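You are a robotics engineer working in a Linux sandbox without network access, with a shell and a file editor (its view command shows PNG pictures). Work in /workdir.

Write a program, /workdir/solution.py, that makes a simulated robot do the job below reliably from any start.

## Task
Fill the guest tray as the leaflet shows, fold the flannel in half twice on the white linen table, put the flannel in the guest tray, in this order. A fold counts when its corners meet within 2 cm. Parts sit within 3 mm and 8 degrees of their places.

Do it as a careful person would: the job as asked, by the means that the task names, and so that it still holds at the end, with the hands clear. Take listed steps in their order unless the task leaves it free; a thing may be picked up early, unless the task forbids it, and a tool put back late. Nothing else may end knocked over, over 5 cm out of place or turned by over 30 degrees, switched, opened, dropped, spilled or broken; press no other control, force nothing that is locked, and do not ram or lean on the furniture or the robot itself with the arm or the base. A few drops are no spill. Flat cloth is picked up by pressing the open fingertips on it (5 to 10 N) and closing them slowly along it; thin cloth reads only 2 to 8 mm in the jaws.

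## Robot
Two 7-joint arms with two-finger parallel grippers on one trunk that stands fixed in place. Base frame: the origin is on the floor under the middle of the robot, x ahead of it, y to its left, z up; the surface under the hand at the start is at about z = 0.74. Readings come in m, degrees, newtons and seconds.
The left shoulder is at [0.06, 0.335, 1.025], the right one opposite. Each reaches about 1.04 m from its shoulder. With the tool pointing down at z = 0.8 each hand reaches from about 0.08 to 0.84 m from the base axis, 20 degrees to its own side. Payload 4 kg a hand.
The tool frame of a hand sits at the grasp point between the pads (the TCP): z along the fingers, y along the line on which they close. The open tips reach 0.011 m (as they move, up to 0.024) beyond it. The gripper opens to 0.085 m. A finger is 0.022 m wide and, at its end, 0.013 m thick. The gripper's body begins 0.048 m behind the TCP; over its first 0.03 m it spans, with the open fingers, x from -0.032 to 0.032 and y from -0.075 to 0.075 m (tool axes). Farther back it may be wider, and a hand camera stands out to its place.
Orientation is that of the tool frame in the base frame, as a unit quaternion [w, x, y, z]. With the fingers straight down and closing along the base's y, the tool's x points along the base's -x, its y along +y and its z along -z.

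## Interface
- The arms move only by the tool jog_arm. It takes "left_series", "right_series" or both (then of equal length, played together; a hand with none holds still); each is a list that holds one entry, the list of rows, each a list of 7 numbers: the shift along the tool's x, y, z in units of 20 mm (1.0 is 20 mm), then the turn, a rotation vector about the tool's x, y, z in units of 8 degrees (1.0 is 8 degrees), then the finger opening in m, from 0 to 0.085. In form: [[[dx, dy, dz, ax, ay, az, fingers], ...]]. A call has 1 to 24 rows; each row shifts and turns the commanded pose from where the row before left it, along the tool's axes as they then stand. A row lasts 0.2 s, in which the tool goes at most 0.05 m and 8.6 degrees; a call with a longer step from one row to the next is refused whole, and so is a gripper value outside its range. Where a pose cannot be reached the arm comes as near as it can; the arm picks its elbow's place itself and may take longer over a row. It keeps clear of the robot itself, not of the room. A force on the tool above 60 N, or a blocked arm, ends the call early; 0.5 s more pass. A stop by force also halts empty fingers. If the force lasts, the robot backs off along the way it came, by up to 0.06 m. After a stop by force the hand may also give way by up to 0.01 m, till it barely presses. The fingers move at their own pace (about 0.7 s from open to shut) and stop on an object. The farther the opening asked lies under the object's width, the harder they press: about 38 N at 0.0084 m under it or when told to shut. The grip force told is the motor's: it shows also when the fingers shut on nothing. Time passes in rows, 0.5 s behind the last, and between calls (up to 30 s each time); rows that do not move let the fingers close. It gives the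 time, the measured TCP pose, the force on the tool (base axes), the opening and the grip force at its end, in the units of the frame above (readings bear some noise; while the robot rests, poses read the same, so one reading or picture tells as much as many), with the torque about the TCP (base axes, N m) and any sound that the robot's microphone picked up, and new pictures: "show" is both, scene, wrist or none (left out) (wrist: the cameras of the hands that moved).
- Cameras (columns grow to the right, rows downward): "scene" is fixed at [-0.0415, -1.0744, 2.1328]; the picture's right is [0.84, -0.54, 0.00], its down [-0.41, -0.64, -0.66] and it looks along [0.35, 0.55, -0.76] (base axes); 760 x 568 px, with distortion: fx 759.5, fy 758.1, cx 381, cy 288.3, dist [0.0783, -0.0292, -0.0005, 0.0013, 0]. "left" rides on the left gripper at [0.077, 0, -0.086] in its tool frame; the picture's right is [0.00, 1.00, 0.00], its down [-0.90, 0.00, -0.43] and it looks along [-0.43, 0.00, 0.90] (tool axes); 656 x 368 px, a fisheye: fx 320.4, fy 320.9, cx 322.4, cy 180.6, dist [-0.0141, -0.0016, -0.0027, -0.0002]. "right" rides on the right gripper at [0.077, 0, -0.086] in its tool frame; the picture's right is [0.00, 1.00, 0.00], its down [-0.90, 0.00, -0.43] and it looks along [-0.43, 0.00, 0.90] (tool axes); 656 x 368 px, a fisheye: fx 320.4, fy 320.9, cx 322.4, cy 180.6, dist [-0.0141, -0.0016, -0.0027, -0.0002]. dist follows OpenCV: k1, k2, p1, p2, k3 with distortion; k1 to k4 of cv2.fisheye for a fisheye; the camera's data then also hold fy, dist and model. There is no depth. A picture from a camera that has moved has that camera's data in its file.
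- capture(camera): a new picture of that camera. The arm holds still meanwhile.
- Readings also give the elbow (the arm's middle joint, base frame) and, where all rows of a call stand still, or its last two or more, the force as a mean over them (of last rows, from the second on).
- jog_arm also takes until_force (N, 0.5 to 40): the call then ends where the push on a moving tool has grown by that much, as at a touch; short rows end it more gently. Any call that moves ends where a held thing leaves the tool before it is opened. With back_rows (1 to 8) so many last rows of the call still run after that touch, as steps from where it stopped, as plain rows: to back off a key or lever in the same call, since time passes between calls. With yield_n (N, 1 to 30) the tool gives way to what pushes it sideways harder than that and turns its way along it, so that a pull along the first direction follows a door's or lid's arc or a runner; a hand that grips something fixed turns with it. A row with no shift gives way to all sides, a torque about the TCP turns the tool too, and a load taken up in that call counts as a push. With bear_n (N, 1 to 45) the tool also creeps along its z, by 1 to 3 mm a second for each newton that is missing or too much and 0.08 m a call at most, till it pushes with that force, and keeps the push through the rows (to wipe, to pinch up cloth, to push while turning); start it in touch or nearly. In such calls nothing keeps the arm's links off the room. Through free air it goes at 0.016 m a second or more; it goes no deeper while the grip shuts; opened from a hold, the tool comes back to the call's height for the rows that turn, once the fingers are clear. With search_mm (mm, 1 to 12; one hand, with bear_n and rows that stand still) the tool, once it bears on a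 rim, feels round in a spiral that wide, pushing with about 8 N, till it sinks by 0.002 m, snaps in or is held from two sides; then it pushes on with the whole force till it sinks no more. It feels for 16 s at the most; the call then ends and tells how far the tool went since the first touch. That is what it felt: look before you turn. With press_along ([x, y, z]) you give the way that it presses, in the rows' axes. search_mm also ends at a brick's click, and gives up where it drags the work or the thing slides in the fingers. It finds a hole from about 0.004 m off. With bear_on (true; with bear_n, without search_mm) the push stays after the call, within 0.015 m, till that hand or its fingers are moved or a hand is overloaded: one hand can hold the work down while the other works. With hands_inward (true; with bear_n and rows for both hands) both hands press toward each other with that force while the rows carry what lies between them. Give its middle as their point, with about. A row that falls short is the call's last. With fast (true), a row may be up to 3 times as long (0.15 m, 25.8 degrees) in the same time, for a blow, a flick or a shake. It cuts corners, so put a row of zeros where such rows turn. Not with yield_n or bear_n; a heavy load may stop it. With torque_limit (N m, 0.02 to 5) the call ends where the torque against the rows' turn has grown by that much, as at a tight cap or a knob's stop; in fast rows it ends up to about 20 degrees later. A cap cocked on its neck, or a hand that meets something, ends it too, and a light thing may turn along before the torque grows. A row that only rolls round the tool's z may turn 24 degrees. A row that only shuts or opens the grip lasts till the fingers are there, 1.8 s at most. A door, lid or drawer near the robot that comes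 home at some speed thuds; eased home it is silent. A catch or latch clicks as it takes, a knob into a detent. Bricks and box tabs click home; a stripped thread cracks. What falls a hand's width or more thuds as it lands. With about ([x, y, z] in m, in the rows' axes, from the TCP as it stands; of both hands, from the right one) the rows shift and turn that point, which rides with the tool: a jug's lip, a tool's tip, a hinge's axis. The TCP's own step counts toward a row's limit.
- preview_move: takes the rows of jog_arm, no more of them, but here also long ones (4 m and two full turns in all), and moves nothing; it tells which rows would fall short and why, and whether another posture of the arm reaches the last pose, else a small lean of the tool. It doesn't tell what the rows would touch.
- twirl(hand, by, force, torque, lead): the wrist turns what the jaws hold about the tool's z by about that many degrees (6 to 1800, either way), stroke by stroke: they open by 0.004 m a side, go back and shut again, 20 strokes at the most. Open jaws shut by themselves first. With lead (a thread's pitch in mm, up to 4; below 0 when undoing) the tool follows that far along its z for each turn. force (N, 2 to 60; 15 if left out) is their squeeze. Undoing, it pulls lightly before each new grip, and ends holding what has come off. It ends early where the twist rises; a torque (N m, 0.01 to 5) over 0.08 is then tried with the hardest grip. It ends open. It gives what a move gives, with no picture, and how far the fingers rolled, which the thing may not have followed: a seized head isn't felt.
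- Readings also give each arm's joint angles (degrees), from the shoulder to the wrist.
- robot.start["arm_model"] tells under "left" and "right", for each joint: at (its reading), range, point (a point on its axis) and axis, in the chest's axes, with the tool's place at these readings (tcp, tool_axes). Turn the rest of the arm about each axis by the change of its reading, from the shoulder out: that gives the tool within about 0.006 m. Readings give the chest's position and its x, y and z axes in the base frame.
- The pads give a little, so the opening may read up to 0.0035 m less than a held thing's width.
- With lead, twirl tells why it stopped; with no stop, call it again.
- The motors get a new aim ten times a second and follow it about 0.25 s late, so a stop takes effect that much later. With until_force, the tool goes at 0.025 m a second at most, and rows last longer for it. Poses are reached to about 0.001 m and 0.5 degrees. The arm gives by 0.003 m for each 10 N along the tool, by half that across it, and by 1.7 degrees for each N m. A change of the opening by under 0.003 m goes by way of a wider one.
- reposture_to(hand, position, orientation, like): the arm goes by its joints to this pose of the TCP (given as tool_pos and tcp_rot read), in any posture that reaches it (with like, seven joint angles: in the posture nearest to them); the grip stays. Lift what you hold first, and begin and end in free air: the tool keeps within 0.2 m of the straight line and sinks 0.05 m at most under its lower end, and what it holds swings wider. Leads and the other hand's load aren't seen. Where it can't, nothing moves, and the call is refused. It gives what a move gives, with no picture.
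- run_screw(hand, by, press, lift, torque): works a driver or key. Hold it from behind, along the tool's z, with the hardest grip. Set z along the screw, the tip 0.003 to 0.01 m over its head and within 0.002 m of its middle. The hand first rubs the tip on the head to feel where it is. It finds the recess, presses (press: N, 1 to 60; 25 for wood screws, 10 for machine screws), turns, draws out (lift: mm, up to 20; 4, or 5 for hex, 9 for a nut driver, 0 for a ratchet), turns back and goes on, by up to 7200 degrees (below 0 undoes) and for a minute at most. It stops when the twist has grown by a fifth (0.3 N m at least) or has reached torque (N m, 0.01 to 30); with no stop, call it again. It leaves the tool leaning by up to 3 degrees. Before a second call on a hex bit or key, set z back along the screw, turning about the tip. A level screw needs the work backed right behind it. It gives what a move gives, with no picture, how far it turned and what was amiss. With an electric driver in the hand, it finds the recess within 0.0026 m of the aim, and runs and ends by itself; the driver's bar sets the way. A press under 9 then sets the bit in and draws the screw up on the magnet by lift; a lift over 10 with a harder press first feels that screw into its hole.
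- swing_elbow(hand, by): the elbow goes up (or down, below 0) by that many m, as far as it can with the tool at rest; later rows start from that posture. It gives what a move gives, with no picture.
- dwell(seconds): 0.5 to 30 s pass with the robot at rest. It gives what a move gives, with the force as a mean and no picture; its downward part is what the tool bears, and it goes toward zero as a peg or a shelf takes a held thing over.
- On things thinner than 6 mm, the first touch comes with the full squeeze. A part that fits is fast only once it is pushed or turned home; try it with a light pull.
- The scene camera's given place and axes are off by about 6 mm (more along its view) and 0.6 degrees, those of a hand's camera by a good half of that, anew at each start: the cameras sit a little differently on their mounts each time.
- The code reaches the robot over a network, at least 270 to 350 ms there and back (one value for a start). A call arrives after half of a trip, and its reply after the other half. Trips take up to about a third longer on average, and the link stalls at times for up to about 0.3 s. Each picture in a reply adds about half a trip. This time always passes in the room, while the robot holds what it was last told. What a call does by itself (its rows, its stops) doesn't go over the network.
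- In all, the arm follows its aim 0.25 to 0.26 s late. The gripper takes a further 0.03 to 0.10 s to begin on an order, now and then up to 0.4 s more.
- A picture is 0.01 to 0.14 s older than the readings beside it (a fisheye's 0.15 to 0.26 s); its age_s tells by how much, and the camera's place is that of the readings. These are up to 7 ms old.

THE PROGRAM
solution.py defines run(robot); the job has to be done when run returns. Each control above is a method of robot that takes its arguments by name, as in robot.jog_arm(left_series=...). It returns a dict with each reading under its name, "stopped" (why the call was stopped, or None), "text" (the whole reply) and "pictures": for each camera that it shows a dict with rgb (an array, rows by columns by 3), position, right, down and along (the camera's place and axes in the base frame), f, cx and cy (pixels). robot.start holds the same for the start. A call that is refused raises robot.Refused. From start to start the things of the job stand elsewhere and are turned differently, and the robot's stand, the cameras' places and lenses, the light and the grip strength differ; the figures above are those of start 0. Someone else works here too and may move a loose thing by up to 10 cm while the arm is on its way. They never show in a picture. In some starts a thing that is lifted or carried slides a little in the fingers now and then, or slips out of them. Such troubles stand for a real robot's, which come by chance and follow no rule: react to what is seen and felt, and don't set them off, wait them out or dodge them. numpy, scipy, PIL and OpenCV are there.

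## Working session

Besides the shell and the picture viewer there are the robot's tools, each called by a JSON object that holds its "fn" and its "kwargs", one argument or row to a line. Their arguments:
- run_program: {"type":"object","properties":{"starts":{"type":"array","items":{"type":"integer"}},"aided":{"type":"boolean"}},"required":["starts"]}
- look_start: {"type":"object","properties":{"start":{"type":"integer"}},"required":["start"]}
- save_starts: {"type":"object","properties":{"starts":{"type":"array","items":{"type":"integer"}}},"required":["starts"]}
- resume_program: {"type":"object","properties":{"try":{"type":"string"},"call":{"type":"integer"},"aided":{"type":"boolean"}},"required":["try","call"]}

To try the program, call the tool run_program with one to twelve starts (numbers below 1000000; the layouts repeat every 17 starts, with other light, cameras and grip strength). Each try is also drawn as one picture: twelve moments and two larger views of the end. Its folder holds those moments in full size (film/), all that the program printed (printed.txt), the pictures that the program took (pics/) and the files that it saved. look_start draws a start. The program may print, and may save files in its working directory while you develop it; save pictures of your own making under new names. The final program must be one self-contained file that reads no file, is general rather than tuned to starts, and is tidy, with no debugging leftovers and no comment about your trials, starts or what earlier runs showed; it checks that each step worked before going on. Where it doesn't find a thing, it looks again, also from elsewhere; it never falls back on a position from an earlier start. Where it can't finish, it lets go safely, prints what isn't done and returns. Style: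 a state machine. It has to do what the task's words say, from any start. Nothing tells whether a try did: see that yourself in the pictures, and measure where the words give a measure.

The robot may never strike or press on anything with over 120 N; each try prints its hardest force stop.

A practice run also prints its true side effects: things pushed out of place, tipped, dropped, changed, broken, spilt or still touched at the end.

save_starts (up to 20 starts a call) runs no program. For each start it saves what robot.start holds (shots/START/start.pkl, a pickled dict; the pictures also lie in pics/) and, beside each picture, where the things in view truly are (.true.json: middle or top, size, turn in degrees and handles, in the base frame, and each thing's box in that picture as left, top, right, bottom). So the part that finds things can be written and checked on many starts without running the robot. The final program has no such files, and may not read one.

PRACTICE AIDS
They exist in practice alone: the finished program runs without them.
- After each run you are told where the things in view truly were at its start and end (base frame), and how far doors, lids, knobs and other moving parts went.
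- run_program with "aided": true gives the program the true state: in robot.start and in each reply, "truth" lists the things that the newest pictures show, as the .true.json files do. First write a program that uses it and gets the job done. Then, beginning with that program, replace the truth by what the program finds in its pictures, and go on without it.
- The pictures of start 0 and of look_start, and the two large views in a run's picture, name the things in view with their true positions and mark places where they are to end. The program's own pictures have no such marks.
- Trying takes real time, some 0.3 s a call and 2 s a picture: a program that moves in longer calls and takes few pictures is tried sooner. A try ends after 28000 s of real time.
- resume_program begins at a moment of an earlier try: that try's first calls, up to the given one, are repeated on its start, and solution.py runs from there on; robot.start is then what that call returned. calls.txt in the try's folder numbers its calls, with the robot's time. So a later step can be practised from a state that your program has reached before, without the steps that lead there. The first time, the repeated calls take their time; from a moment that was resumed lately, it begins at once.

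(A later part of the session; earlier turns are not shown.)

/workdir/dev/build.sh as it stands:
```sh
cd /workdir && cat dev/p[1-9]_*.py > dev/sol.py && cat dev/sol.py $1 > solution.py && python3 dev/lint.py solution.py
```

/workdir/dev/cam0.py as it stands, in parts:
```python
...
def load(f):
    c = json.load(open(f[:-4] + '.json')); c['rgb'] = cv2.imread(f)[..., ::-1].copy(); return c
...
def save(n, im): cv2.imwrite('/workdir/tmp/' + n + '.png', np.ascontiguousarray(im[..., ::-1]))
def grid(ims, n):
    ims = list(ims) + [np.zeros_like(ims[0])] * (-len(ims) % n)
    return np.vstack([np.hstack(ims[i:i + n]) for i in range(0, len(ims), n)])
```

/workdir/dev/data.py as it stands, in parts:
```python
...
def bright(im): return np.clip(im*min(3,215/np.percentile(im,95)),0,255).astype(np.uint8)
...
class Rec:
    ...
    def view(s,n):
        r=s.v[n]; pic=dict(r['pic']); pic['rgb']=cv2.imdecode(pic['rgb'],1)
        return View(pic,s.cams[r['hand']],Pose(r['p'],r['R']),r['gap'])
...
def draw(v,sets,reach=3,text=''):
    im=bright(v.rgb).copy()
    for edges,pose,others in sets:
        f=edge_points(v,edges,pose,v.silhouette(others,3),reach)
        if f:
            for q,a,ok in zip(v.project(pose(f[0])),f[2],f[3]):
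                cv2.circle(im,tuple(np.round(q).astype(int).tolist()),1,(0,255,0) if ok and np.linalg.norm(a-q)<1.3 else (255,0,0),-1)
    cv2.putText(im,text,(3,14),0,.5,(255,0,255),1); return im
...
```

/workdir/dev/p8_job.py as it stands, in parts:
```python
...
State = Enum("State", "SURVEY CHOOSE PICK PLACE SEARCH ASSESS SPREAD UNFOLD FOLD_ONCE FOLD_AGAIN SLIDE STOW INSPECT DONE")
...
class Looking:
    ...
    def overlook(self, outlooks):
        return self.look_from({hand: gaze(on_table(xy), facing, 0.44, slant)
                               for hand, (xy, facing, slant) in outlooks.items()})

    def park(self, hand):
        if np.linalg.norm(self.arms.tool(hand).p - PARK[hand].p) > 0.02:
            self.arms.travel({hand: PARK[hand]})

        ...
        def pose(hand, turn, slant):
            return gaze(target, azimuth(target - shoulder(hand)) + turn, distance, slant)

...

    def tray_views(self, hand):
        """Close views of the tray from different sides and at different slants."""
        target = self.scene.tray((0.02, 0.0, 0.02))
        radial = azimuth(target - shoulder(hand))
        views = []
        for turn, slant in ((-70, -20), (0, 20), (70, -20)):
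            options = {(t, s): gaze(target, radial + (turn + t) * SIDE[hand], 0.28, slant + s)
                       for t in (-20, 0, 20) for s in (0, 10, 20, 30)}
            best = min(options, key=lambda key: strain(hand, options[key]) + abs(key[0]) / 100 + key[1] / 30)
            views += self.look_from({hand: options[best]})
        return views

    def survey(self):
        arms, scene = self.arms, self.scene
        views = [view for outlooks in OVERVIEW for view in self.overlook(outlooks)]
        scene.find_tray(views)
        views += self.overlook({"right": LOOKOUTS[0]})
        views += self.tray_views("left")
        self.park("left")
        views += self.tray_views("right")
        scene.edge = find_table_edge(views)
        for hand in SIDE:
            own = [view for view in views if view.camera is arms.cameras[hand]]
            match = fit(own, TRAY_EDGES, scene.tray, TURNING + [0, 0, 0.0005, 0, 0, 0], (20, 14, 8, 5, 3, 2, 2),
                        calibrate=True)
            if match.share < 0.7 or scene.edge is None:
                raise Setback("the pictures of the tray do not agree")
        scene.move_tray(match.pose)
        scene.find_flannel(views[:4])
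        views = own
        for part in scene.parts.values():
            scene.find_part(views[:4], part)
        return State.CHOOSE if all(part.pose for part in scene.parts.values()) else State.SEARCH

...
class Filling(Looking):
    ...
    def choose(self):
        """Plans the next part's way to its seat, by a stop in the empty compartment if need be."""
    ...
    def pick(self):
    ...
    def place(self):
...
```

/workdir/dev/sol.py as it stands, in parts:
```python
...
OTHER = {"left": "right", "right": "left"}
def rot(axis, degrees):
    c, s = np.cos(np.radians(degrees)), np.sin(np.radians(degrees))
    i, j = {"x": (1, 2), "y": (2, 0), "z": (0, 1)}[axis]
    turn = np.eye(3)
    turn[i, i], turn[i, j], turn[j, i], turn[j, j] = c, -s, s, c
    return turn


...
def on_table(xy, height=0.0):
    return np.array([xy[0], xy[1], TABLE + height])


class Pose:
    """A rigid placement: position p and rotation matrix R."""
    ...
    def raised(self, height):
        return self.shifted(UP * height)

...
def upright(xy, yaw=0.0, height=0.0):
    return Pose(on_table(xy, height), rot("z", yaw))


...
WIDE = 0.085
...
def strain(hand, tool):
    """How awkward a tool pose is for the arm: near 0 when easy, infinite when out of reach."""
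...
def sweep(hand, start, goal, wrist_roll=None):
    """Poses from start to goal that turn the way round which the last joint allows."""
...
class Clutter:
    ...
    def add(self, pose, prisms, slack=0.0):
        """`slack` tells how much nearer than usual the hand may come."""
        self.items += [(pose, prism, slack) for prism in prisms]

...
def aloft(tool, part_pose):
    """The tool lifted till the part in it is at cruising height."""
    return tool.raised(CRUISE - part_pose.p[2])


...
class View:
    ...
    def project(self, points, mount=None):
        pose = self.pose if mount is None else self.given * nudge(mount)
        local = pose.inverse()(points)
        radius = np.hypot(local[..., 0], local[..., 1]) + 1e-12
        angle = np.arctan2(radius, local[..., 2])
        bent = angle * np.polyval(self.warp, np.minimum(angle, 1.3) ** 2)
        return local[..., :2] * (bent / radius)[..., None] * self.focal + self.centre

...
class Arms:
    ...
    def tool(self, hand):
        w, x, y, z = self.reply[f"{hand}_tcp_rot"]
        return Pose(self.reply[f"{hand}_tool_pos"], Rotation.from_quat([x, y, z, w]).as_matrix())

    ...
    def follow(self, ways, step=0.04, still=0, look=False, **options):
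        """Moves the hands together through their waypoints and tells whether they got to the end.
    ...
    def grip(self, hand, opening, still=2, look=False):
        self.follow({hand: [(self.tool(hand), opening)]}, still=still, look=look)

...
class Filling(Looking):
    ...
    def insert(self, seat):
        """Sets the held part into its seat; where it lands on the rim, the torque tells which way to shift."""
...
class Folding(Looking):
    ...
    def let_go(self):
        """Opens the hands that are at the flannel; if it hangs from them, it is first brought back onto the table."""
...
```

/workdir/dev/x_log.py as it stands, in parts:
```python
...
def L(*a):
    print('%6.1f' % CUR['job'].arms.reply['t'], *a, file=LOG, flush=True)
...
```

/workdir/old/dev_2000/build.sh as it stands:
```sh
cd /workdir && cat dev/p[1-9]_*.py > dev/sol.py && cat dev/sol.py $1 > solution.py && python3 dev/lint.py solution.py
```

```bash
cd /workdir; for f in 052_start26 037_start4 037_start14 025_start3; do echo "== $f"; grep -v "view \|fit \|File\|\^\^\|self\.\|raise" runs/$f/log.txt | grep -B4 -A1 "left the tool" | grep -v "pinch\|quad" | cut -c1-170 | head -24; done; grep -h -o "stopped in row [0-9]* (.*left the tool" runs/037_start4/texts.txt runs/052_start26/texts.txt runs/037_start14/texts.txt; grep -h -i "sound\|thud" runs/037_start4/texts.txt | sort | uniq -c | head; python3 -c "
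import json,glob
f=sorted(glob.glob('shots/4/pics/*right*.true.json'))[0]; d=json.load(open(f)); print(json.dumps(d)[:1200])"
```

```text
== 052_start26
 264.7 CHOOSE call 91
 264.7   plan dish right price 2.7 tilt 15 w 0.004 (-0.015, 0.026) facing -29>71 from [415.6 -154.3 740.0] to [621.2 102.1 745.8]
 264.7 PICK call 91
 279.6 PLACE call 97
 280.6   call 98 the held thing left the tool r [412.1 -121.3 898.5] F[-0.9, 0.0, 0.0] T[0.04, 0.04, 0.02] gap 0.1
 280.6 SETBACK stopped in row 1 (right hand): the held thing left the tool; the commanded pose is now the measured one
 280.6 SEARCH call 98
== 037_start4
 104.0   call 25  r [839.1 -18.1 801.7] F[-0.6, -0.5, 7.5] T[-0.06, 0.0, 0.02] gap 27.8
 110.4 CHOOSE call 28
 110.4   plan green bottle right price 0.8 tilt 35 w 0.028 (0, 0) facing -10>22 from [619.4 -567.8 740.0] to [860.6 -83.5 745.7]
 110.4 PICK call 28
 128.5   call 34 the held thing left the tool r [611.0 -567.4 911.2] F[-0.3, 0.5, 0.8] T[0.0, 0.01, 0.0] gap 19.4
 128.5 SETBACK stopped in row 3 (right hand): the held thing left the tool; the commanded pose is now the measured one
 128.5 SEARCH call 34
--
 209.6 CHOOSE call 62
 209.6   plan jar right price 1.8 tilt 25 w 0.048 (0, 0) facing 40>22 from [553.2 -358.7 740.0] to [856.7 -148.4 745.7]
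 209.6 PICK call 62
 225.6 PLACE call 68
 226.6   call 69 the held thing left the tool r [548.3 -363.4 906.6] F[-0.5, 1.6, 0.1] T[-0.16, 0.0, -0.09] gap 39.1
 226.6 SETBACK stopped in row 1 (right hand): the held thing left the tool; the commanded pose is now the measured one
 226.6 SEARCH call 69
== 037_start14
 302.6 CHOOSE call 102
 302.6   plan dish left price 1.7 tilt 15 w 0.004 (0.015, 0.026) facing -90>-90 from [506.5 -33.9 745.6] to [635.6 7.1 745.6]
 302.6 PICK call 102
 324.8 PLACE call 109
 325.8   call 110 the held thing left the tool l [483.5 -12.7 897.6] F[0.6, 1.0, 0.1] T[-0.11, 0.12, -0.01] gap 0.0
 325.8 SETBACK stopped in row 1 (left hand): the held thing left the tool; the commanded pose is now the measured one
 325.8 SEARCH call 110
== 025_start3
 321.6 CHOOSE call 112
 321.6   plan soap right price 0.2 tilt 0 w 0.036 (0, 0) facing 2>69 from [436.6 -190.8 740.0] to [514.7 41.8 745.5]
 321.6 PICK call 112
 338.1 PLACE call 118
 346.3   call 120 the held thing left the tool r [513.9 41.4 803.5] F[0.0, 0.1, -0.8] T[0.0, -0.01, 0.03] gap 26.5
 346.3 SETBACK something is in the way of the soap
stopped in row 3 (right hand): the held thing left the tool
stopped in row 1 (right hand): the held thing left the tool
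stopped in row 1 (right hand): the held thing left the tool
stopped in row 1 (left hand): the held thing left the tool
{"time_s": 0.0, "things": [{"name": "guest tray", "centre": [0.714, -0.116, 0.754], "size": [0.2, 0.36, 0.028], "yaw": -78.0, "tilt": 0, "foot_top_z": [0.74, 0.768], "box": [418, 92, 564, 332]}, {"name": "guest soap dish", "centre": [0.639, -0.347, 0.753], "size": [0.086, 0.056, 0.026], "yaw": -90.0, "tilt": 0, "foot_top_z": [0.74, 0.766], "box": [305, 166, 380, 216]}, {"name": "guest soap", "centre": [0.591, -0.477, 0.751], "size": [0.056, 0.036, 0.022], "yaw": 9.0, "tilt": 0, "foot_top_z": [0.74, 0.762], "box": [211, 128, 251, 178]}, {"name": "rinsing tumbler", "centre": [0.775, -0.464, 0.783], "size": [0.057, 0.056, 0.085], "yaw": 20.0, "tilt": 0, "foot_top_z": [0.74, 0.825], "box": [225, 254, 279, 325]}, {"name": "cotton pad jar", "centre": [0.554, -0.359, 0.763], "size": [0.048, 0.048, 0.046], "yaw": 18.0, "tilt": 0, "foot_top_z": [0.74, 0.786], "box": [310, 98, 358, 152]}, {"name": "jar lid", "centre": [0.79, -0.34, 0.755], "size": [0.05, 0.05, 0.03], "yaw": -149.0, "tilt": 0, "foot_top_z": [0.74, 0.77], "box": [327, 267, 361, 294]}, {"name": "small shampoo bottle", "centre": [0.48, -0.493, 0.78], "size": [0.028, 0.028, 0.08], "yaw": 140.0, "tilt": 0, "foot_top_z": [0.74, 0.8
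```

```bash
cd /workdir; cat > tmp/t41.py <<'E'
import sys; sys.path.insert(0,'dev')
from data import *
R=Rec('037',4); ims=[]
ns=[n for n,r in enumerate(R.v) if r['state']=='search'][-6:]
for n in ns: ims.append(draw(R.view(n),[],text=str(n)))
save('a',grid(ims,2))
E
python3 tmp/t41.py
```

```text
(no output)
```

View /workdir/tmp/a.png

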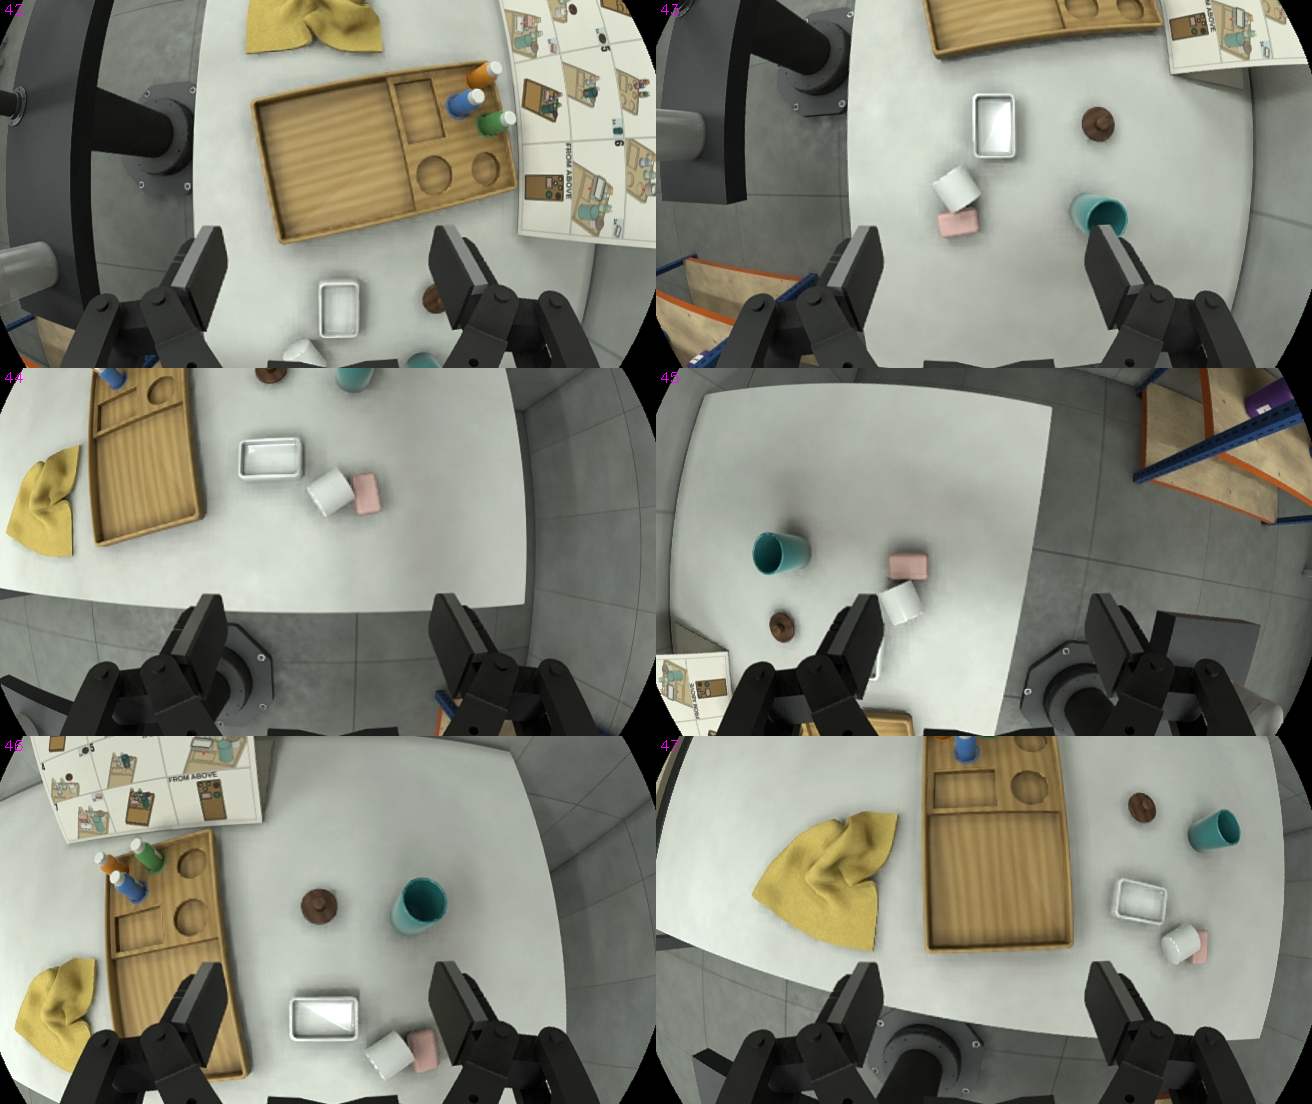

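```bash
cd /workdir; cp -r dev old/dev_2100
python3 - <<'E'
import re
p='dev/p8_job.py'; s=open(p).read()
s=s.replace('''    def tray_views(self, hand):
        """Close views of the tray from different sides and at different slants."""
        target = self.scene.tray((0.02, 0.0, 0.02))
        radial''','''    def look_round(self, hand, target):
        """Close views of the target from three sides."""
        radial''')
s=s.replace('self.tray_views("left")','self.look_round("left", scene.tray((0.02, 0.0, 0.02)))').replace('self.tray_views("right")','self.look_round("right", scene.tray((0.02, 0.0, 0.02)))')
open(p,'w').write(s)
E
cat > dev/x_drop.py <<'E'
NAMES={'green bottle':'small lotion bottle','blue bottle':'small conditioner bottle','orange bottle':'small shampoo bottle','jar':'cotton pad jar','lid':'jar lid','tumbler':'rinsing tumbler','dish':'guest soap dish','soap':'guest soap'}
def dev_run(job):
    arms, scene = job.arms, job.scene
    rng = np.random.default_rng(int(abs(arms.reply['left_tool_pos'][0] * 1e5 + arms.reply['right_tool_pos'][1] * 1e6)) + int(time.time()))
    job.survey(); dropped = set()
    for _ in range(14):
        try:
            if job.choose() is not State.PICK: return
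            part, carry = job.part, job.carry
            if job.pick() is not State.PLACE: continue
            hand = carry.hand
            if rng.random() < .3 and not (part.name == 'lid' and 'jar' in dropped or part.name == 'soap' and 'dish' in dropped):
                job.place(); continue
            a, b = arms.tool(hand), aloft(carry.place, carry.seat); u = rng.random()
            share = 0.0 if u < .3 else rng.uniform(.2, 1) if u < .85 else 1.0
            way = sweep(hand, a, b); g = way[min(len(way) - 1, int(share * len(way)))]
            g = Pose(a.p + share * (b.p - a.p), a.R if share == 0 else g.R)
            tip = rng.uniform(-40, 25) * (rng.random() < .75) * (2 if part.name in ('lid', 'dish', 'soap') else 1)
            g = Pose(g.p, g.R @ rot('y', tip)); g = g if np.isfinite(strain(hand, g)) else Pose(g.p, g.R @ rot('y', -tip))
            arms.follow({hand: [g]}); arms.grip(hand, min(WIDE, carry.grip.width + .025), still=8)
            dropped.add(part.name); scene.seated.add(part.name); part.pose = None
            arms.follow({hand: [arms.tool(hand).raised(.08)]}); job.park('left')
            CUR['state'] = 'wide'; mid = g.p[:2] + [0, 0]
            job.overlook({'right': ((np.clip(mid[0], .55, .68), min(mid[1], 0.0)), 90 if mid[1] < -.1 else 45, 0)})
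            t = [t for t in arms.reply['truth'] if t['name'] == NAMES[part.name]]
            L('drop', part.name, 'share %.2f tip %.0f' % (share, tip), t and (t[0]['centre'], t[0]['tilt']))
            if not t or t[0]['centre'][2] < .7: part.pose = upright((2, 2)); continue
            t = t[0]; c = np.array(t['centre']); h = 'right' if c[1] < .12 else 'left'
            job.park(OTHER[h]); CUR['state'] = 'round'; job.look_round(h, on_table(c + rng.normal(0, .008, 3), .015))
            part.pose = upright(c, t['yaw'])
        except Setback as e:
            L('SKIP', e); job.let_go()
            if job.part: scene.seated.add(job.part.name); dropped.add(job.part.name); job.part.pose = job.part.pose or upright((2, 2))
E
sh dev/build.sh "dev/x_log.py dev/x_drop.py"; python3 - <<'E'
import pickle
d=pickle.load(open('/workdir/runs/037_start4/rec.pkl','rb')); t=d['views'][-1]['truth']; print(type(t), t and t[0])
E
```

```text
<class 'list'> {'name': 'guest tray', 'centre': [0.714, -0.116, 0.754], 'size': [0.2, 0.36, 0.028], 'yaw': -78.0, 'tilt': 0, 'foot_top_z': [0.74, 0.768]}
```

{"fn": "run_program", "kwargs": {
  "starts": [34,35,36,37,39,40,41,42,43,45,47,49],
  "aided": true
}}

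```text
start 34: the program ran to its end; ended at 437 s after 140 calls; force stops 0; side effects: none; picture: runs/053_start34/film.png
truly, at the start (base frame, m): guest tray middle [0.603, -0.04, 0.754], turned -72.0 degrees; guest soap dish middle [0.427, -0.256, 0.753], turned -95.0 degrees; guest soap middle [0.385, -0.364, 0.751], turned -47.0 degrees; rinsing tumbler middle [0.707, -0.283, 0.783], turned -47.0 degrees; cotton pad jar middle [0.825, -0.258, 0.763], turned 97.0 degrees; jar lid middle [0.529, -0.511, 0.755], turned -13.0 degrees; small shampoo bottle middle [0.563, -0.402, 0.78], turned -155.0 degrees; small conditioner bottle middle [0.698, -0.464, 0.78], turned 71.0 degrees; small lotion bottle middle [0.456, -0.4, 0.78], turned 4.0 degrees; flannel middle [0.632, 0.219, 0.758]; white linen table top [0.685, 0.05, 0.74], turned 90.0 degrees; guest tray top [0.527, -0.066, 0.746], turned -72.0 degrees; guest tray leaflet middle [0.929, 0.05, 0.873], turned -90.0 degrees
truly, at the end (base frame, m): guest tray middle [0.604, -0.04, 0.754], turned -71.0 degrees; guest soap dish middle [0.637, 0.013, 0.759], turned -71.0 degrees; guest soap middle [0.385, -0.367, 0.751], turned -51.0 degrees; rinsing tumbler middle [0.668, -0.074, 0.789], turned -44.0 degrees; cotton pad jar middle [0.763, -0.127, 0.763], turned 87.0 degrees; jar lid middle [0.743, -0.215, 0.755], turned -52.0 degrees; small shampoo bottle middle [0.723, 0.074, 0.786], turned -136.0 degrees; small conditioner bottle middle [0.829, -0.332, 0.754], turned -68.0 degrees; small lotion bottle middle [0.425, -0.639, 0.754], turned 90.0 degrees; flannel middle [0.632, 0.219, 0.758]; white linen table top [0.685, 0.05, 0.74], turned 90.0 degrees; guest tray top [0.527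, -0.065, 0.746], turned -71.0 degrees

start 35: the program ran to its end; ended at 443 s after 148 calls; force stops 0; side effects: none; picture: runs/053_start35/film.png
truly, at the start (base frame, m): guest tray middle [0.607, 0.128, 0.754], turned -81.0 degrees; guest soap dish middle [0.517, -0.07, 0.753], turned 154.0 degrees; guest soap middle [0.52, -0.331, 0.751], turned -117.0 degrees; rinsing tumbler middle [0.66, -0.31, 0.783], turned 76.0 degrees; cotton pad jar middle [0.528, -0.198, 0.763], turned 12.0 degrees; jar lid middle [0.648, -0.223, 0.755], turned 53.0 degrees; small shampoo bottle middle [0.419, -0.179, 0.78], turned -32.0 degrees; small conditioner bottle middle [0.707, -0.044, 0.78], turned 101.0 degrees; small lotion bottle middle [0.422, -0.106, 0.78], turned -143.0 degrees; flannel middle [0.642, 0.397, 0.756]; white linen table top [0.735, 0.15, 0.74], turned 90.0 degrees; guest tray top [0.527, 0.116, 0.746], turned -81.0 degrees
truly, at the end (base frame, m): guest tray middle [0.607, 0.129, 0.754], turned -81.0 degrees; guest soap dish middle [0.53, -0.067, 0.753], turned 178.0 degrees; guest soap middle [0.542, -0.206, 0.758], turned -159.0 degrees; rinsing tumbler middle [0.68, -0.002, 0.78], turned 129.0 degrees; cotton pad jar middle [0.568, -0.133, 0.763], turned 19.0 degrees; jar lid middle [0.548, -0.244, 0.755], turned 57.0 degrees; small shampoo bottle middle [0.745, 0.221, 0.786], turned -62.0 degrees; small conditioner bottle middle [0.707, 0.135, 0.798], turned 92.0 degrees; small lotion bottle middle [0.715, 0.064, 0.772], turned 99.0 degrees; flannel middle [0.642, 0.397, 0.756]; white linen table top [0.735, 0.15, 0.74], turned 90.0 degrees; guest tray top [0.527, 0.116, 0.746], turned -81.0 degrees

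start 36: the program ran to its end; ended at 440 s after 140 calls; force stops 0; side effects: none; picture: runs/053_start36/film.png
truly, at the start (base frame, m): guest tray middle [0.564, -0.002, 0.754], turned 85.0 degrees; guest soap dish middle [0.614, -0.218, 0.753], turned 42.0 degrees; guest soap middle [0.561, -0.343, 0.751], turned 40.0 degrees; rinsing tumbler middle [0.478, -0.193, 0.783], turned -141.0 degrees; cotton pad jar middle [0.439, -0.388, 0.763], turned -78.0 degrees; jar lid middle [0.643, -0.324, 0.755], turned -17.0 degrees; small shampoo bottle middle [0.715, -0.203, 0.78], turned -87.0 degrees; small conditioner bottle middle [0.463, -0.317, 0.78], turned -45.0 degrees; small lotion bottle middle [0.772, -0.249, 0.78], turned -142.0 degrees; flannel middle [0.557, 0.397, 0.754]; white linen table top [0.685, 0.15, 0.74], turned 90.0 degrees; guest tray top [0.645, -0.008, 0.746], turned 85.0 degrees
truly, at the end (base frame, m): guest tray middle [0.564, -0.002, 0.754], turned 85.0 degrees; guest soap dish middle [0.513, -0.038, 0.759], turned 85.0 degrees; guest soap middle [0.525, -0.281, 0.751], turned 70.0 degrees; rinsing tumbler middle [0.52, 0.055, 0.789], turned -140.0 degrees; cotton pad jar middle [0.436, 0.07, 0.776], turned -79.0 degrees; jar lid middle [0.556, -0.157, 0.755], turned -3.0 degrees; small shampoo bottle middle [0.41, -0.059, 0.786], turned -92.0 degrees; small conditioner bottle middle [0.431, -0.324, 0.754], turned -73.0 degrees; small lotion bottle middle [0.736, -0.292, 0.754], turned 143.0 degrees; flannel middle [0.557, 0.397, 0.754]; white linen table top [0.685, 0.15, 0.74], turned 90.0 degrees; guest tray top [0.645, -0.008, 0.746], turned 85.0 degrees

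start 37: the program ran to its end; ended at 478 s after 145 calls; force stops 0; side effects: none; picture: runs/053_start37/film.png
truly, at the start (base frame, m): guest tray middle [0.59, 0.012, 0.754], turned -111.0 degrees; guest soap dish middle [0.478, -0.322, 0.753], turned -70.0 degrees; guest soap middle [0.437, -0.191, 0.751], turned 3.0 degrees; rinsing tumbler middle [0.612, -0.239, 0.783], turned 103.0 degrees; cotton pad jar middle [0.374, -0.264, 0.763], turned -107.0 degrees; jar lid middle [0.667, -0.336, 0.755], turned 117.0 degrees; small shampoo bottle middle [0.59, -0.321, 0.78], turned -176.0 degrees; small conditioner bottle middle [0.685, -0.255, 0.78], turned 40.0 degrees; small lotion bottle middle [0.731, -0.402, 0.78], turned -11.0 degrees; flannel middle [0.492, 0.261, 0.759]; white linen table top [0.685, 0.1, 0.74], turned 90.0 degrees; guest tray top [0.515, 0.042, 0.746], turned -111.0 degrees
truly, at the end (base frame, m): guest tray middle [0.59, 0.012, 0.754], turned -111.0 degrees; guest soap dish middle [0.643, -0.254, 0.753], turned 104.0 degrees; guest soap middle [0.525, -0.186, 0.758], turned -5.0 degrees; rinsing tumbler middle [0.719, -0.572, 0.767], turned 132.0 degrees; cotton pad jar middle [0.535, -0.12, 0.763], turned -72.0 degrees; jar lid middle [0.602, -0.127, 0.755], turned 159.0 degrees; small shampoo bottle middle [0.756, 0.023, 0.786], turned 166.0 degrees; small conditioner bottle middle [0.697, -0.057, 0.798], turned 42.0 degrees; small lotion bottle middle [0.712, -0.402, 0.754], turned -82.0 degrees; flannel middle [0.492, 0.261, 0.759]; white linen table top [0.685, 0.1, 0.74], turned 90.0 degrees; guest tray top [0.515, 0.042, 0.746], turned -111.0 degrees; guest tray leaflet middle [0.918, 0.04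, 0.873], turned -93.0 degrees

start 39: the program ran to its end; ended at 427 s after 139 calls; force stops 0; side effects: none; picture: runs/053_start39/film.png
truly, at the start (base frame, m): guest tray middle [0.614, -0.087, 0.754], turned 75.0 degrees; guest soap dish middle [0.475, -0.342, 0.753], turned -18.0 degrees; guest soap middle [0.604, -0.548, 0.751], turned -155.0 degrees; rinsing tumbler middle [0.92, -0.328, 0.783], turned -111.0 degrees; cotton pad jar middle [0.573, -0.343, 0.763], turned 11.0 degrees; jar lid middle [0.742, -0.427, 0.755], turned -160.0 degrees; small shampoo bottle middle [0.798, -0.353, 0.78], turned -140.0 degrees; small conditioner bottle middle [0.646, -0.363, 0.78], turned 55.0 degrees; small lotion bottle middle [0.583, -0.422, 0.78], turned 169.0 degrees; flannel middle [0.592, 0.209, 0.755]; white linen table top [0.735, 0.0, 0.74], turned 90.0 degrees; guest tray top [0.692, -0.107, 0.746], turned 75.0 degrees
truly, at the end (base frame, m): guest tray middle [0.614, -0.087, 0.754], turned 75.0 degrees; guest soap dish middle [0.515, -0.224, 0.753], turned 35.0 degrees; guest soap middle [0.591, -0.433, 0.751], turned -152.0 degrees; rinsing tumbler middle [0.983, -0.312, 0.783], turned -113.0 degrees; cotton pad jar middle [0.501, 0.007, 0.769], turned 6.0 degrees; jar lid middle [0.749, -0.443, 0.755], turned -157.0 degrees; small shampoo bottle middle [0.669, -0.644, 0.754], turned 86.0 degrees; small conditioner bottle middle [0.59, -0.023, 0.77], turned -130.0 degrees; small lotion bottle middle [0.564, -0.26, 0.754], turned 92.0 degrees; flannel middle [0.592, 0.209, 0.755]; white linen table top [0.735, 0.0, 0.74], turned 90.0 degrees; guest tray top [0.692, -0.107, 0.746], turned 75.0 degrees

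start 40: the program ran to its end; ended at 404 s after 135 calls; force stops 0; side effects: none; picture: runs/053_start40/film.png
truly, at the start (base frame, m): guest tray middle [0.642, 0.013, 0.754], turned 64.0 degrees; guest soap dish middle [0.459, -0.218, 0.753], turned -20.0 degrees; guest soap middle [0.437, -0.306, 0.751], turned -32.0 degrees; rinsing tumbler middle [0.636, -0.408, 0.783], turned -144.0 degrees; cotton pad jar middle [0.551, -0.476, 0.763], turned 169.0 degrees; jar lid middle [0.734, -0.233, 0.755], turned 88.0 degrees; small shampoo bottle middle [0.51, -0.402, 0.78], turned 161.0 degrees; small conditioner bottle middle [0.801, -0.392, 0.78], turned 117.0 degrees; small lotion bottle middle [0.569, -0.191, 0.78], turned 113.0 degrees; flannel middle [0.611, 0.334, 0.755]; white linen table top [0.735, 0.1, 0.74], turned 90.0 degrees; guest tray top [0.715, -0.022, 0.746], turned 64.0 degrees
truly, at the end (base frame, m): guest tray middle [0.642, 0.013, 0.754], turned 64.0 degrees; guest soap dish middle [0.559, -0.114, 0.753], turned -8.0 degrees; guest soap middle [0.544, -0.11, 0.777], turned 63.0 degrees; rinsing tumbler middle [0.672, -0.258, 0.767], turned -151.0 degrees; cotton pad jar middle [0.471, -0.48, 0.764], turned 93.0 degrees; jar lid middle [0.734, -0.233, 0.755], turned 88.0 degrees; small shampoo bottle middle [0.527, -0.064, 0.754], turned 74.0 degrees; small conditioner bottle middle [0.542, 0.089, 0.772], turned 166.0 degrees; small lotion bottle middle [0.505, 0.015, 0.772], turned -65.0 degrees; flannel middle [0.611, 0.334, 0.755]; white linen table top [0.735, 0.1, 0.74], turned 90.0 degrees; guest tray top [0.715, -0.022, 0.746], turned 64.0 degrees

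start 41: the program ran to its end; ended at 437 s after 135 calls; force stops 0; side effects: none; picture: runs/053_start41/film.png
truly, at the start (base frame, m): guest tray middle [0.564, 0.099, 0.754], turned -89.0 degrees; guest soap dish middle [0.556, -0.196, 0.753], turned -100.0 degrees; guest soap middle [0.447, -0.233, 0.751], turned 111.0 degrees; rinsing tumbler middle [0.531, -0.379, 0.783], turned -83.0 degrees; cotton pad jar middle [0.439, -0.337, 0.763], turned 152.0 degrees; jar lid middle [0.642, -0.127, 0.755], turned 137.0 degrees; small shampoo bottle middle [0.443, -0.427, 0.78], turned -172.0 degrees; small conditioner bottle middle [0.857, -0.301, 0.78], turned 162.0 degrees; small lotion bottle middle [0.415, -0.108, 0.78], turned -39.0 degrees; flannel middle [0.541, 0.394, 0.757]; white linen table top [0.685, 0.15, 0.74], turned 90.0 degrees; guest tray top [0.483, 0.098, 0.746], turned -89.0 degrees; guest tray leaflet middle [0.885, 0.154, 0.873], turned -86.0 degrees
truly, at the end (base frame, m): guest tray middle [0.564, 0.1, 0.754], turned -89.0 degrees; guest soap dish middle [0.532, -0.284, 0.753], turned -129.0 degrees; guest soap middle [0.447, -0.233, 0.751], turned 111.0 degrees; rinsing tumbler middle [0.597, -0.035, 0.783], turned -74.0 degrees; cotton pad jar middle [0.626, -0.078, 0.763], turned 169.0 degrees; jar lid middle [0.703, -0.061, 0.756], turned 30.0 degrees; small shampoo bottle middle [0.712, 0.174, 0.786], turned -171.0 degrees; small conditioner bottle middle [0.819, -0.08, 0.754], turned 81.0 degrees; small lotion bottle middle [0.714, 0.106, 0.786], turned -7.0 degrees; flannel middle [0.541, 0.394, 0.757]; white linen table top [0.685, 0.15, 0.74], turned 90.0 degrees; guest tray top [0.483, 0.098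, 0.746], turned -89.0 degrees

start 42: the program ran to its end; ended at 250 s after 72 calls; force stops 0; side effects: none; picture: runs/053_start42/film.png
truly, at the start (base frame, m): guest tray middle [0.605, -0.124, 0.754], turned -72.0 degrees; guest soap dish middle [0.546, -0.336, 0.753], turned -160.0 degrees; guest soap middle [0.424, -0.413, 0.751], turned -66.0 degrees; rinsing tumbler middle [0.533, -0.446, 0.783], turned 99.0 degrees; cotton pad jar middle [0.413, -0.558, 0.763], turned 98.0 degrees; jar lid middle [0.834, -0.325, 0.755], turned -29.0 degrees; small shampoo bottle middle [0.353, -0.473, 0.78], turned 103.0 degrees; small conditioner bottle middle [0.667, -0.425, 0.78], turned 94.0 degrees; small lotion bottle middle [0.4, -0.347, 0.78], turned -89.0 degrees; flannel middle [0.503, 0.083, 0.757]; white linen table top [0.685, -0.05, 0.74], turned 90.0 degrees; guest tray top [0.528, -0.149, 0.746], turned -72.0 degrees
truly, at the end (base frame, m): guest tray middle [0.605, -0.124, 0.754], turned -72.0 degrees; guest soap dish middle [0.546, -0.336, 0.753], turned -160.0 degrees; guest soap middle [0.424, -0.413, 0.751], turned -66.0 degrees; rinsing tumbler middle [0.533, -0.446, 0.783], turned 99.0 degrees; cotton pad jar middle [0.413, -0.558, 0.763], turned 98.0 degrees; jar lid middle [0.834, -0.325, 0.755], turned -29.0 degrees; small shampoo bottle middle [0.726, -0.011, 0.786], turned 110.0 degrees; small conditioner bottle middle [0.697, -0.031, 0.773], turned 146.0 degrees; small lotion bottle middle [0.747, -0.076, 0.786], turned -98.0 degrees; flannel middle [0.503, 0.083, 0.757]; white linen table top [0.685, -0.05, 0.74], turned 90.0 degrees; guest tray top [0.528, -0.149, 0.746], turned -72.0 degrees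; guest tray leaflet middle [0.928, -0.029, 0.873], turned -90.0 degrees
EXC AttributeError("'NoneType' object has no attribute 'p'")

start 43: the program ran to its end; ended at 363 s after 120 calls; force stops 0; side effects: none; picture: runs/053_start43/film.png
truly, at the start (base frame, m): guest tray middle [0.563, 0.08, 0.754], turned -109.0 degrees; guest soap dish middle [0.417, -0.155, 0.753], turned -29.0 degrees; guest soap middle [0.649, -0.34, 0.751], turned 111.0 degrees; rinsing tumbler middle [0.567, -0.173, 0.783], turned -116.0 degrees; cotton pad jar middle [0.816, -0.243, 0.763], turned 41.0 degrees; jar lid middle [0.696, -0.204, 0.755], turned 172.0 degrees; small shampoo bottle middle [0.588, -0.357, 0.78], turned 9.0 degrees; small conditioner bottle middle [0.506, -0.325, 0.78], turned 112.0 degrees; small lotion bottle middle [0.412, -0.25, 0.78], turned 104.0 degrees; flannel middle [0.612, 0.394, 0.756]; white linen table top [0.685, 0.15, 0.74], turned 90.0 degrees; guest tray top [0.486, 0.107, 0.746], turned -109.0 degrees; guest tray leaflet middle [0.902, 0.098, 0.873], turned -91.0 degrees
truly, at the end (base frame, m): guest tray middle [0.563, 0.08, 0.754], turned -109.0 degrees; guest soap dish middle [0.515, -0.114, 0.753], turned 39.0 degrees; guest soap middle [0.649, -0.34, 0.751], turned 111.0 degrees; rinsing tumbler middle [0.592, 0.015, 0.789], turned -115.0 degrees; cotton pad jar middle [0.774, -0.289, 0.763], turned 40.0 degrees; jar lid middle [0.735, -0.228, 0.755], turned 161.0 degrees; small shampoo bottle middle [0.654, -0.114, 0.78], turned 9.0 degrees; small conditioner bottle middle [0.491, -0.254, 0.754], turned 170.0 degrees; small lotion bottle middle [0.689, 0.065, 0.772], turned 83.0 degrees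; flannel middle [0.612, 0.394, 0.756]; white linen table top [0.685, 0.15, 0.74], turned 90.0 degrees; guest tray top [0.486, 0.107, 0.746], turned -109.0 degrees; guest tray leaflet middle [0.902, 0.098, 0.873], turned -91.0 degrees

start 45: the program ran to its end; ended at 68 s after 19 calls; force stops 0; side effects: none; picture: runs/053_start45/film.png
truly, at the start (base frame, m): guest tray middle [0.601, -0.127, 0.754], turned 86.0 degrees; guest soap dish middle [0.484, -0.381, 0.753], turned -88.0 degrees; guest soap middle [0.536, -0.505, 0.751], turned -166.0 degrees; rinsing tumbler middle [0.736, -0.518, 0.783], turned -176.0 degrees; cotton pad jar middle [0.683, -0.379, 0.763], turned -163.0 degrees; jar lid middle [0.63, -0.511, 0.755], turned 3.0 degrees; small shampoo bottle middle [0.426, -0.591, 0.78], turned 120.0 degrees; small conditioner bottle middle [0.564, -0.391, 0.78], turned -174.0 degrees; small lotion bottle middle [0.471, -0.463, 0.78], turned 19.0 degrees; flannel middle [0.568, 0.195, 0.756]; white linen table top [0.735, -0.05, 0.74], turned 90.0 degrees; guest tray top [0.682, -0.133, 0.746], turned 86.0 degrees; guest tray leaflet middle [0.911, -0.112, 0.873], turned -91.0 degrees
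truly, at the end (base frame, m): guest tray middle [0.601, -0.127, 0.754], turned 86.0 degrees; guest soap dish middle [0.484, -0.381, 0.753], turned -88.0 degrees; guest soap middle [0.536, -0.505, 0.751], turned -166.0 degrees; rinsing tumbler middle [0.736, -0.518, 0.783], turned -176.0 degrees; cotton pad jar middle [0.683, -0.379, 0.763], turned -163.0 degrees; jar lid middle [0.63, -0.511, 0.755], turned 3.0 degrees; small shampoo bottle middle [0.426, -0.591, 0.78], turned 120.0 degrees; small conditioner bottle middle [0.564, -0.391, 0.78], turned -174.0 degrees; small lotion bottle middle [0.471, -0.463, 0.78], turned 19.0 degrees; flannel middle [0.568, 0.195, 0.756]; white linen table top [0.735, -0.05, 0.74], turned 90.0 degrees; guest tray top [0.682, -0.133, 0.746], turned 86.0 degrees; guest tray leaflet middle [0.911, -0.112, 0.873], turned -91.0 degrees
EXC AttributeError("'NoneType' object has no attribute 'p'")

start 47: the program ran to its end; ended at 400 s after 129 calls; force stops 0; side effects: none; picture: runs/053_start47/film.png
truly, at the start (base frame, m): guest tray middle [0.595, 0.039, 0.754], turned -84.0 degrees; guest soap dish middle [0.552, -0.154, 0.753], turned 25.0 degrees; guest soap middle [0.481, -0.246, 0.751], turned 5.0 degrees; rinsing tumbler middle [0.667, -0.292, 0.783], turned 176.0 degrees; cotton pad jar middle [0.803, -0.337, 0.763], turned 59.0 degrees; jar lid middle [0.664, -0.151, 0.755], turned 85.0 degrees; small shampoo bottle middle [0.439, -0.484, 0.78], turned 57.0 degrees; small conditioner bottle middle [0.606, -0.287, 0.78], turned 85.0 degrees; small lotion bottle middle [0.549, -0.437, 0.78], turned 151.0 degrees; flannel middle [0.57, 0.368, 0.759]; white linen table top [0.685, 0.1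, 0.74], turned 90.0 degrees; guest tray top [0.514, 0.03, 0.746], turned -84.0 degrees; guest tray leaflet middle [0.919, 0.167, 0.873], turned -91.0 degrees
truly, at the end (base frame, m): guest tray middle [0.595, 0.039, 0.754], turned -84.0 degrees; guest soap dish middle [0.64, 0.085, 0.759], turned 96.0 degrees; guest soap middle [0.507, 0.055, 0.757], turned 96.0 degrees; rinsing tumbler middle [0.67, -0.213, 0.767], turned -175.0 degrees; cotton pad jar middle [0.812, -0.26, 0.763], turned 61.0 degrees; jar lid middle [0.765, -0.236, 0.755], turned 91.0 degrees; small shampoo bottle middle [0.576, -0.263, 0.754], turned -60.0 degrees; small conditioner bottle middle [0.698, 0.087, 0.786], turned 89.0 degrees; small lotion bottle middle [0.739, 0.007, 0.769], turned -178.0 degrees; flannel middle [0.57, 0.368, 0.759]; white linen table top [0.685, 0.1, 0.74], turned 90.0 degrees; guest tray top [0.514, 0.03, 0.746], turned -84.0 degrees; guest tray leaflet middle [0.919, 0.167, 0.873], turned -91.0 degrees

start 49: the program ran to its end; ended at 377 s after 120 calls; force stops 0; side effects: none; picture: runs/053_start49/film.png
truly, at the start (base frame, m): guest tray middle [0.699, 0.113, 0.754], turned -93.0 degrees; guest soap dish middle [0.516, -0.235, 0.753], turned 79.0 degrees; guest soap middle [0.505, -0.367, 0.751], turned -49.0 degrees; rinsing tumbler middle [0.843, -0.156, 0.783], turned 173.0 degrees; cotton pad jar middle [0.93, -0.332, 0.763], turned 160.0 degrees; jar lid middle [0.754, -0.075, 0.755], turned 40.0 degrees; small shampoo bottle middle [0.444, -0.261, 0.78], turned -151.0 degrees; small conditioner bottle middle [0.555, -0.13, 0.78], turned 72.0 degrees; small lotion bottle middle [0.74, -0.235, 0.78], turned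 146.0 degrees; flannel middle [0.628, 0.363, 0.757]; white linen table top [0.785, 0.15, 0.74], turned 90.0 degrees; guest tray top [0.618, 0.117, 0.746], turned -93.0 degrees
truly, at the end (base frame, m): guest tray middle [0.699, 0.113, 0.754], turned -93.0 degrees; guest soap dish middle [0.605, -0.269, 0.753], turned 82.0 degrees; guest soap middle [0.507, -0.334, 0.751], turned -35.0 degrees; rinsing tumbler middle [0.746, 0.059, 0.789], turned 167.0 degrees; cotton pad jar middle [0.828, 0.047, 0.769], turned -173.0 degrees; jar lid middle [0.828, 0.047, 0.799], turned 77.0 degrees; small shampoo bottle middle [0.449, -0.101, 0.754], turned -91.0 degrees; small conditioner bottle middle [0.808, 0.145, 0.786], turned 71.0 degrees; small lotion bottle middle [0.764, -0.111, 0.754], turned -34.0 degrees; flannel middle [0.628, 0.363, 0.757]; white linen table top [0.785, 0.15, 0.74], turned 90.0 degrees; guest tray top [0.618, 0.117, 0.746], turned -93.0 degrees
```

```bash
cd /workdir; cat > tmp/t42.py <<'E'
import sys; sys.path.insert(0,'dev')
from data import *
import re
cases=[]
for s in (34,35,36,37,39,40,41,42,43,45,47,49):
    R=Rec('053',s)
    for n,r in enumerate(R.v):
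        if r['state']=='wide' and n+3<len(R.v) and all(R.v[n+k]['state']=='round' for k in (1,2,3)):
            ts=[[t for t in (R.v[n+k]['truth'] or []) if t['name']==NAMES[r['part']]] for k in (1,2,3)]
            ts=[t[0] for t in ts if t]
            cases.append((s,n,r['part'],ts[-1] if ts else None, ts and np.linalg.norm(np.array(ts[0]['centre'])-ts[-1]['centre'])))
pickle.dump(cases,open('tmp/cases.pkl','wb'))
ims=[]
for i,(s,n,name,t,moved) in enumerate(cases):
    R=Rec('053',s); v=R.view(n+2)
    if not t: print(i,'no truth'); continue
    c=v.project(np.array(t['centre'])); im=cv2.resize(cv2.getRectSubPix(bright(v.rgb),(150,150),tuple(map(float,c))),(160,160))
    cv2.putText(im,'%d t%d m%d'%(i,t['tilt'],moved*1e3),(2,12),0,.45,(255,0,255),1); ims.append(im)
save('a',grid(ims,9)); print(len(cases))
E
python3 tmp/t42.py; grep -h "SKIP\|left the tool" runs/053_*/log.txt | cut -c1-120
```

```text
53
 436.5 SKIP the right arm cannot get there (it found no way there; nothing moved)
 253.5 SKIP the fingers did not close on the jar
 107.8 SKIP the right arm cannot get there (it found no way there; nothing moved)
 301.6 SKIP the right arm cannot get there (it found no way there; nothing moved)
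 316.9 SKIP the fingers did not close on the tumbler
 150.6 SKIP something is in the way of the blue bottle
 241.1 SKIP the right arm cannot get there (it found no way there; nothing moved)
 241.1 SKIP no way to take it
 436.7 SKIP no way to take it
 201.4 SKIP the right arm cannot get there (it found no way there; nothing moved)
 216.0 SKIP the fingers did not close on the jar
 362.8 SKIP no way to take it
 233.8 SKIP the fingers did not close on the jar
 129.2 SKIP an arm fell short
 355.7 SKIP the fingers did not close on the dish
 377.2   call 120 the held thing left the tool r [506.0 -366.0 884.5] F[-0.3, -0.3, -0.5] T[0.0, -0.01, 0.01] gap 46.8
 377.2 SETBACK stopped in row 3 (right hand): the held thing left the tool; the commanded pose is now the measured one
 377.2 SKIP stopped in row 3 (right hand): the held thing left the tool; the commanded pose is now the measured one
```

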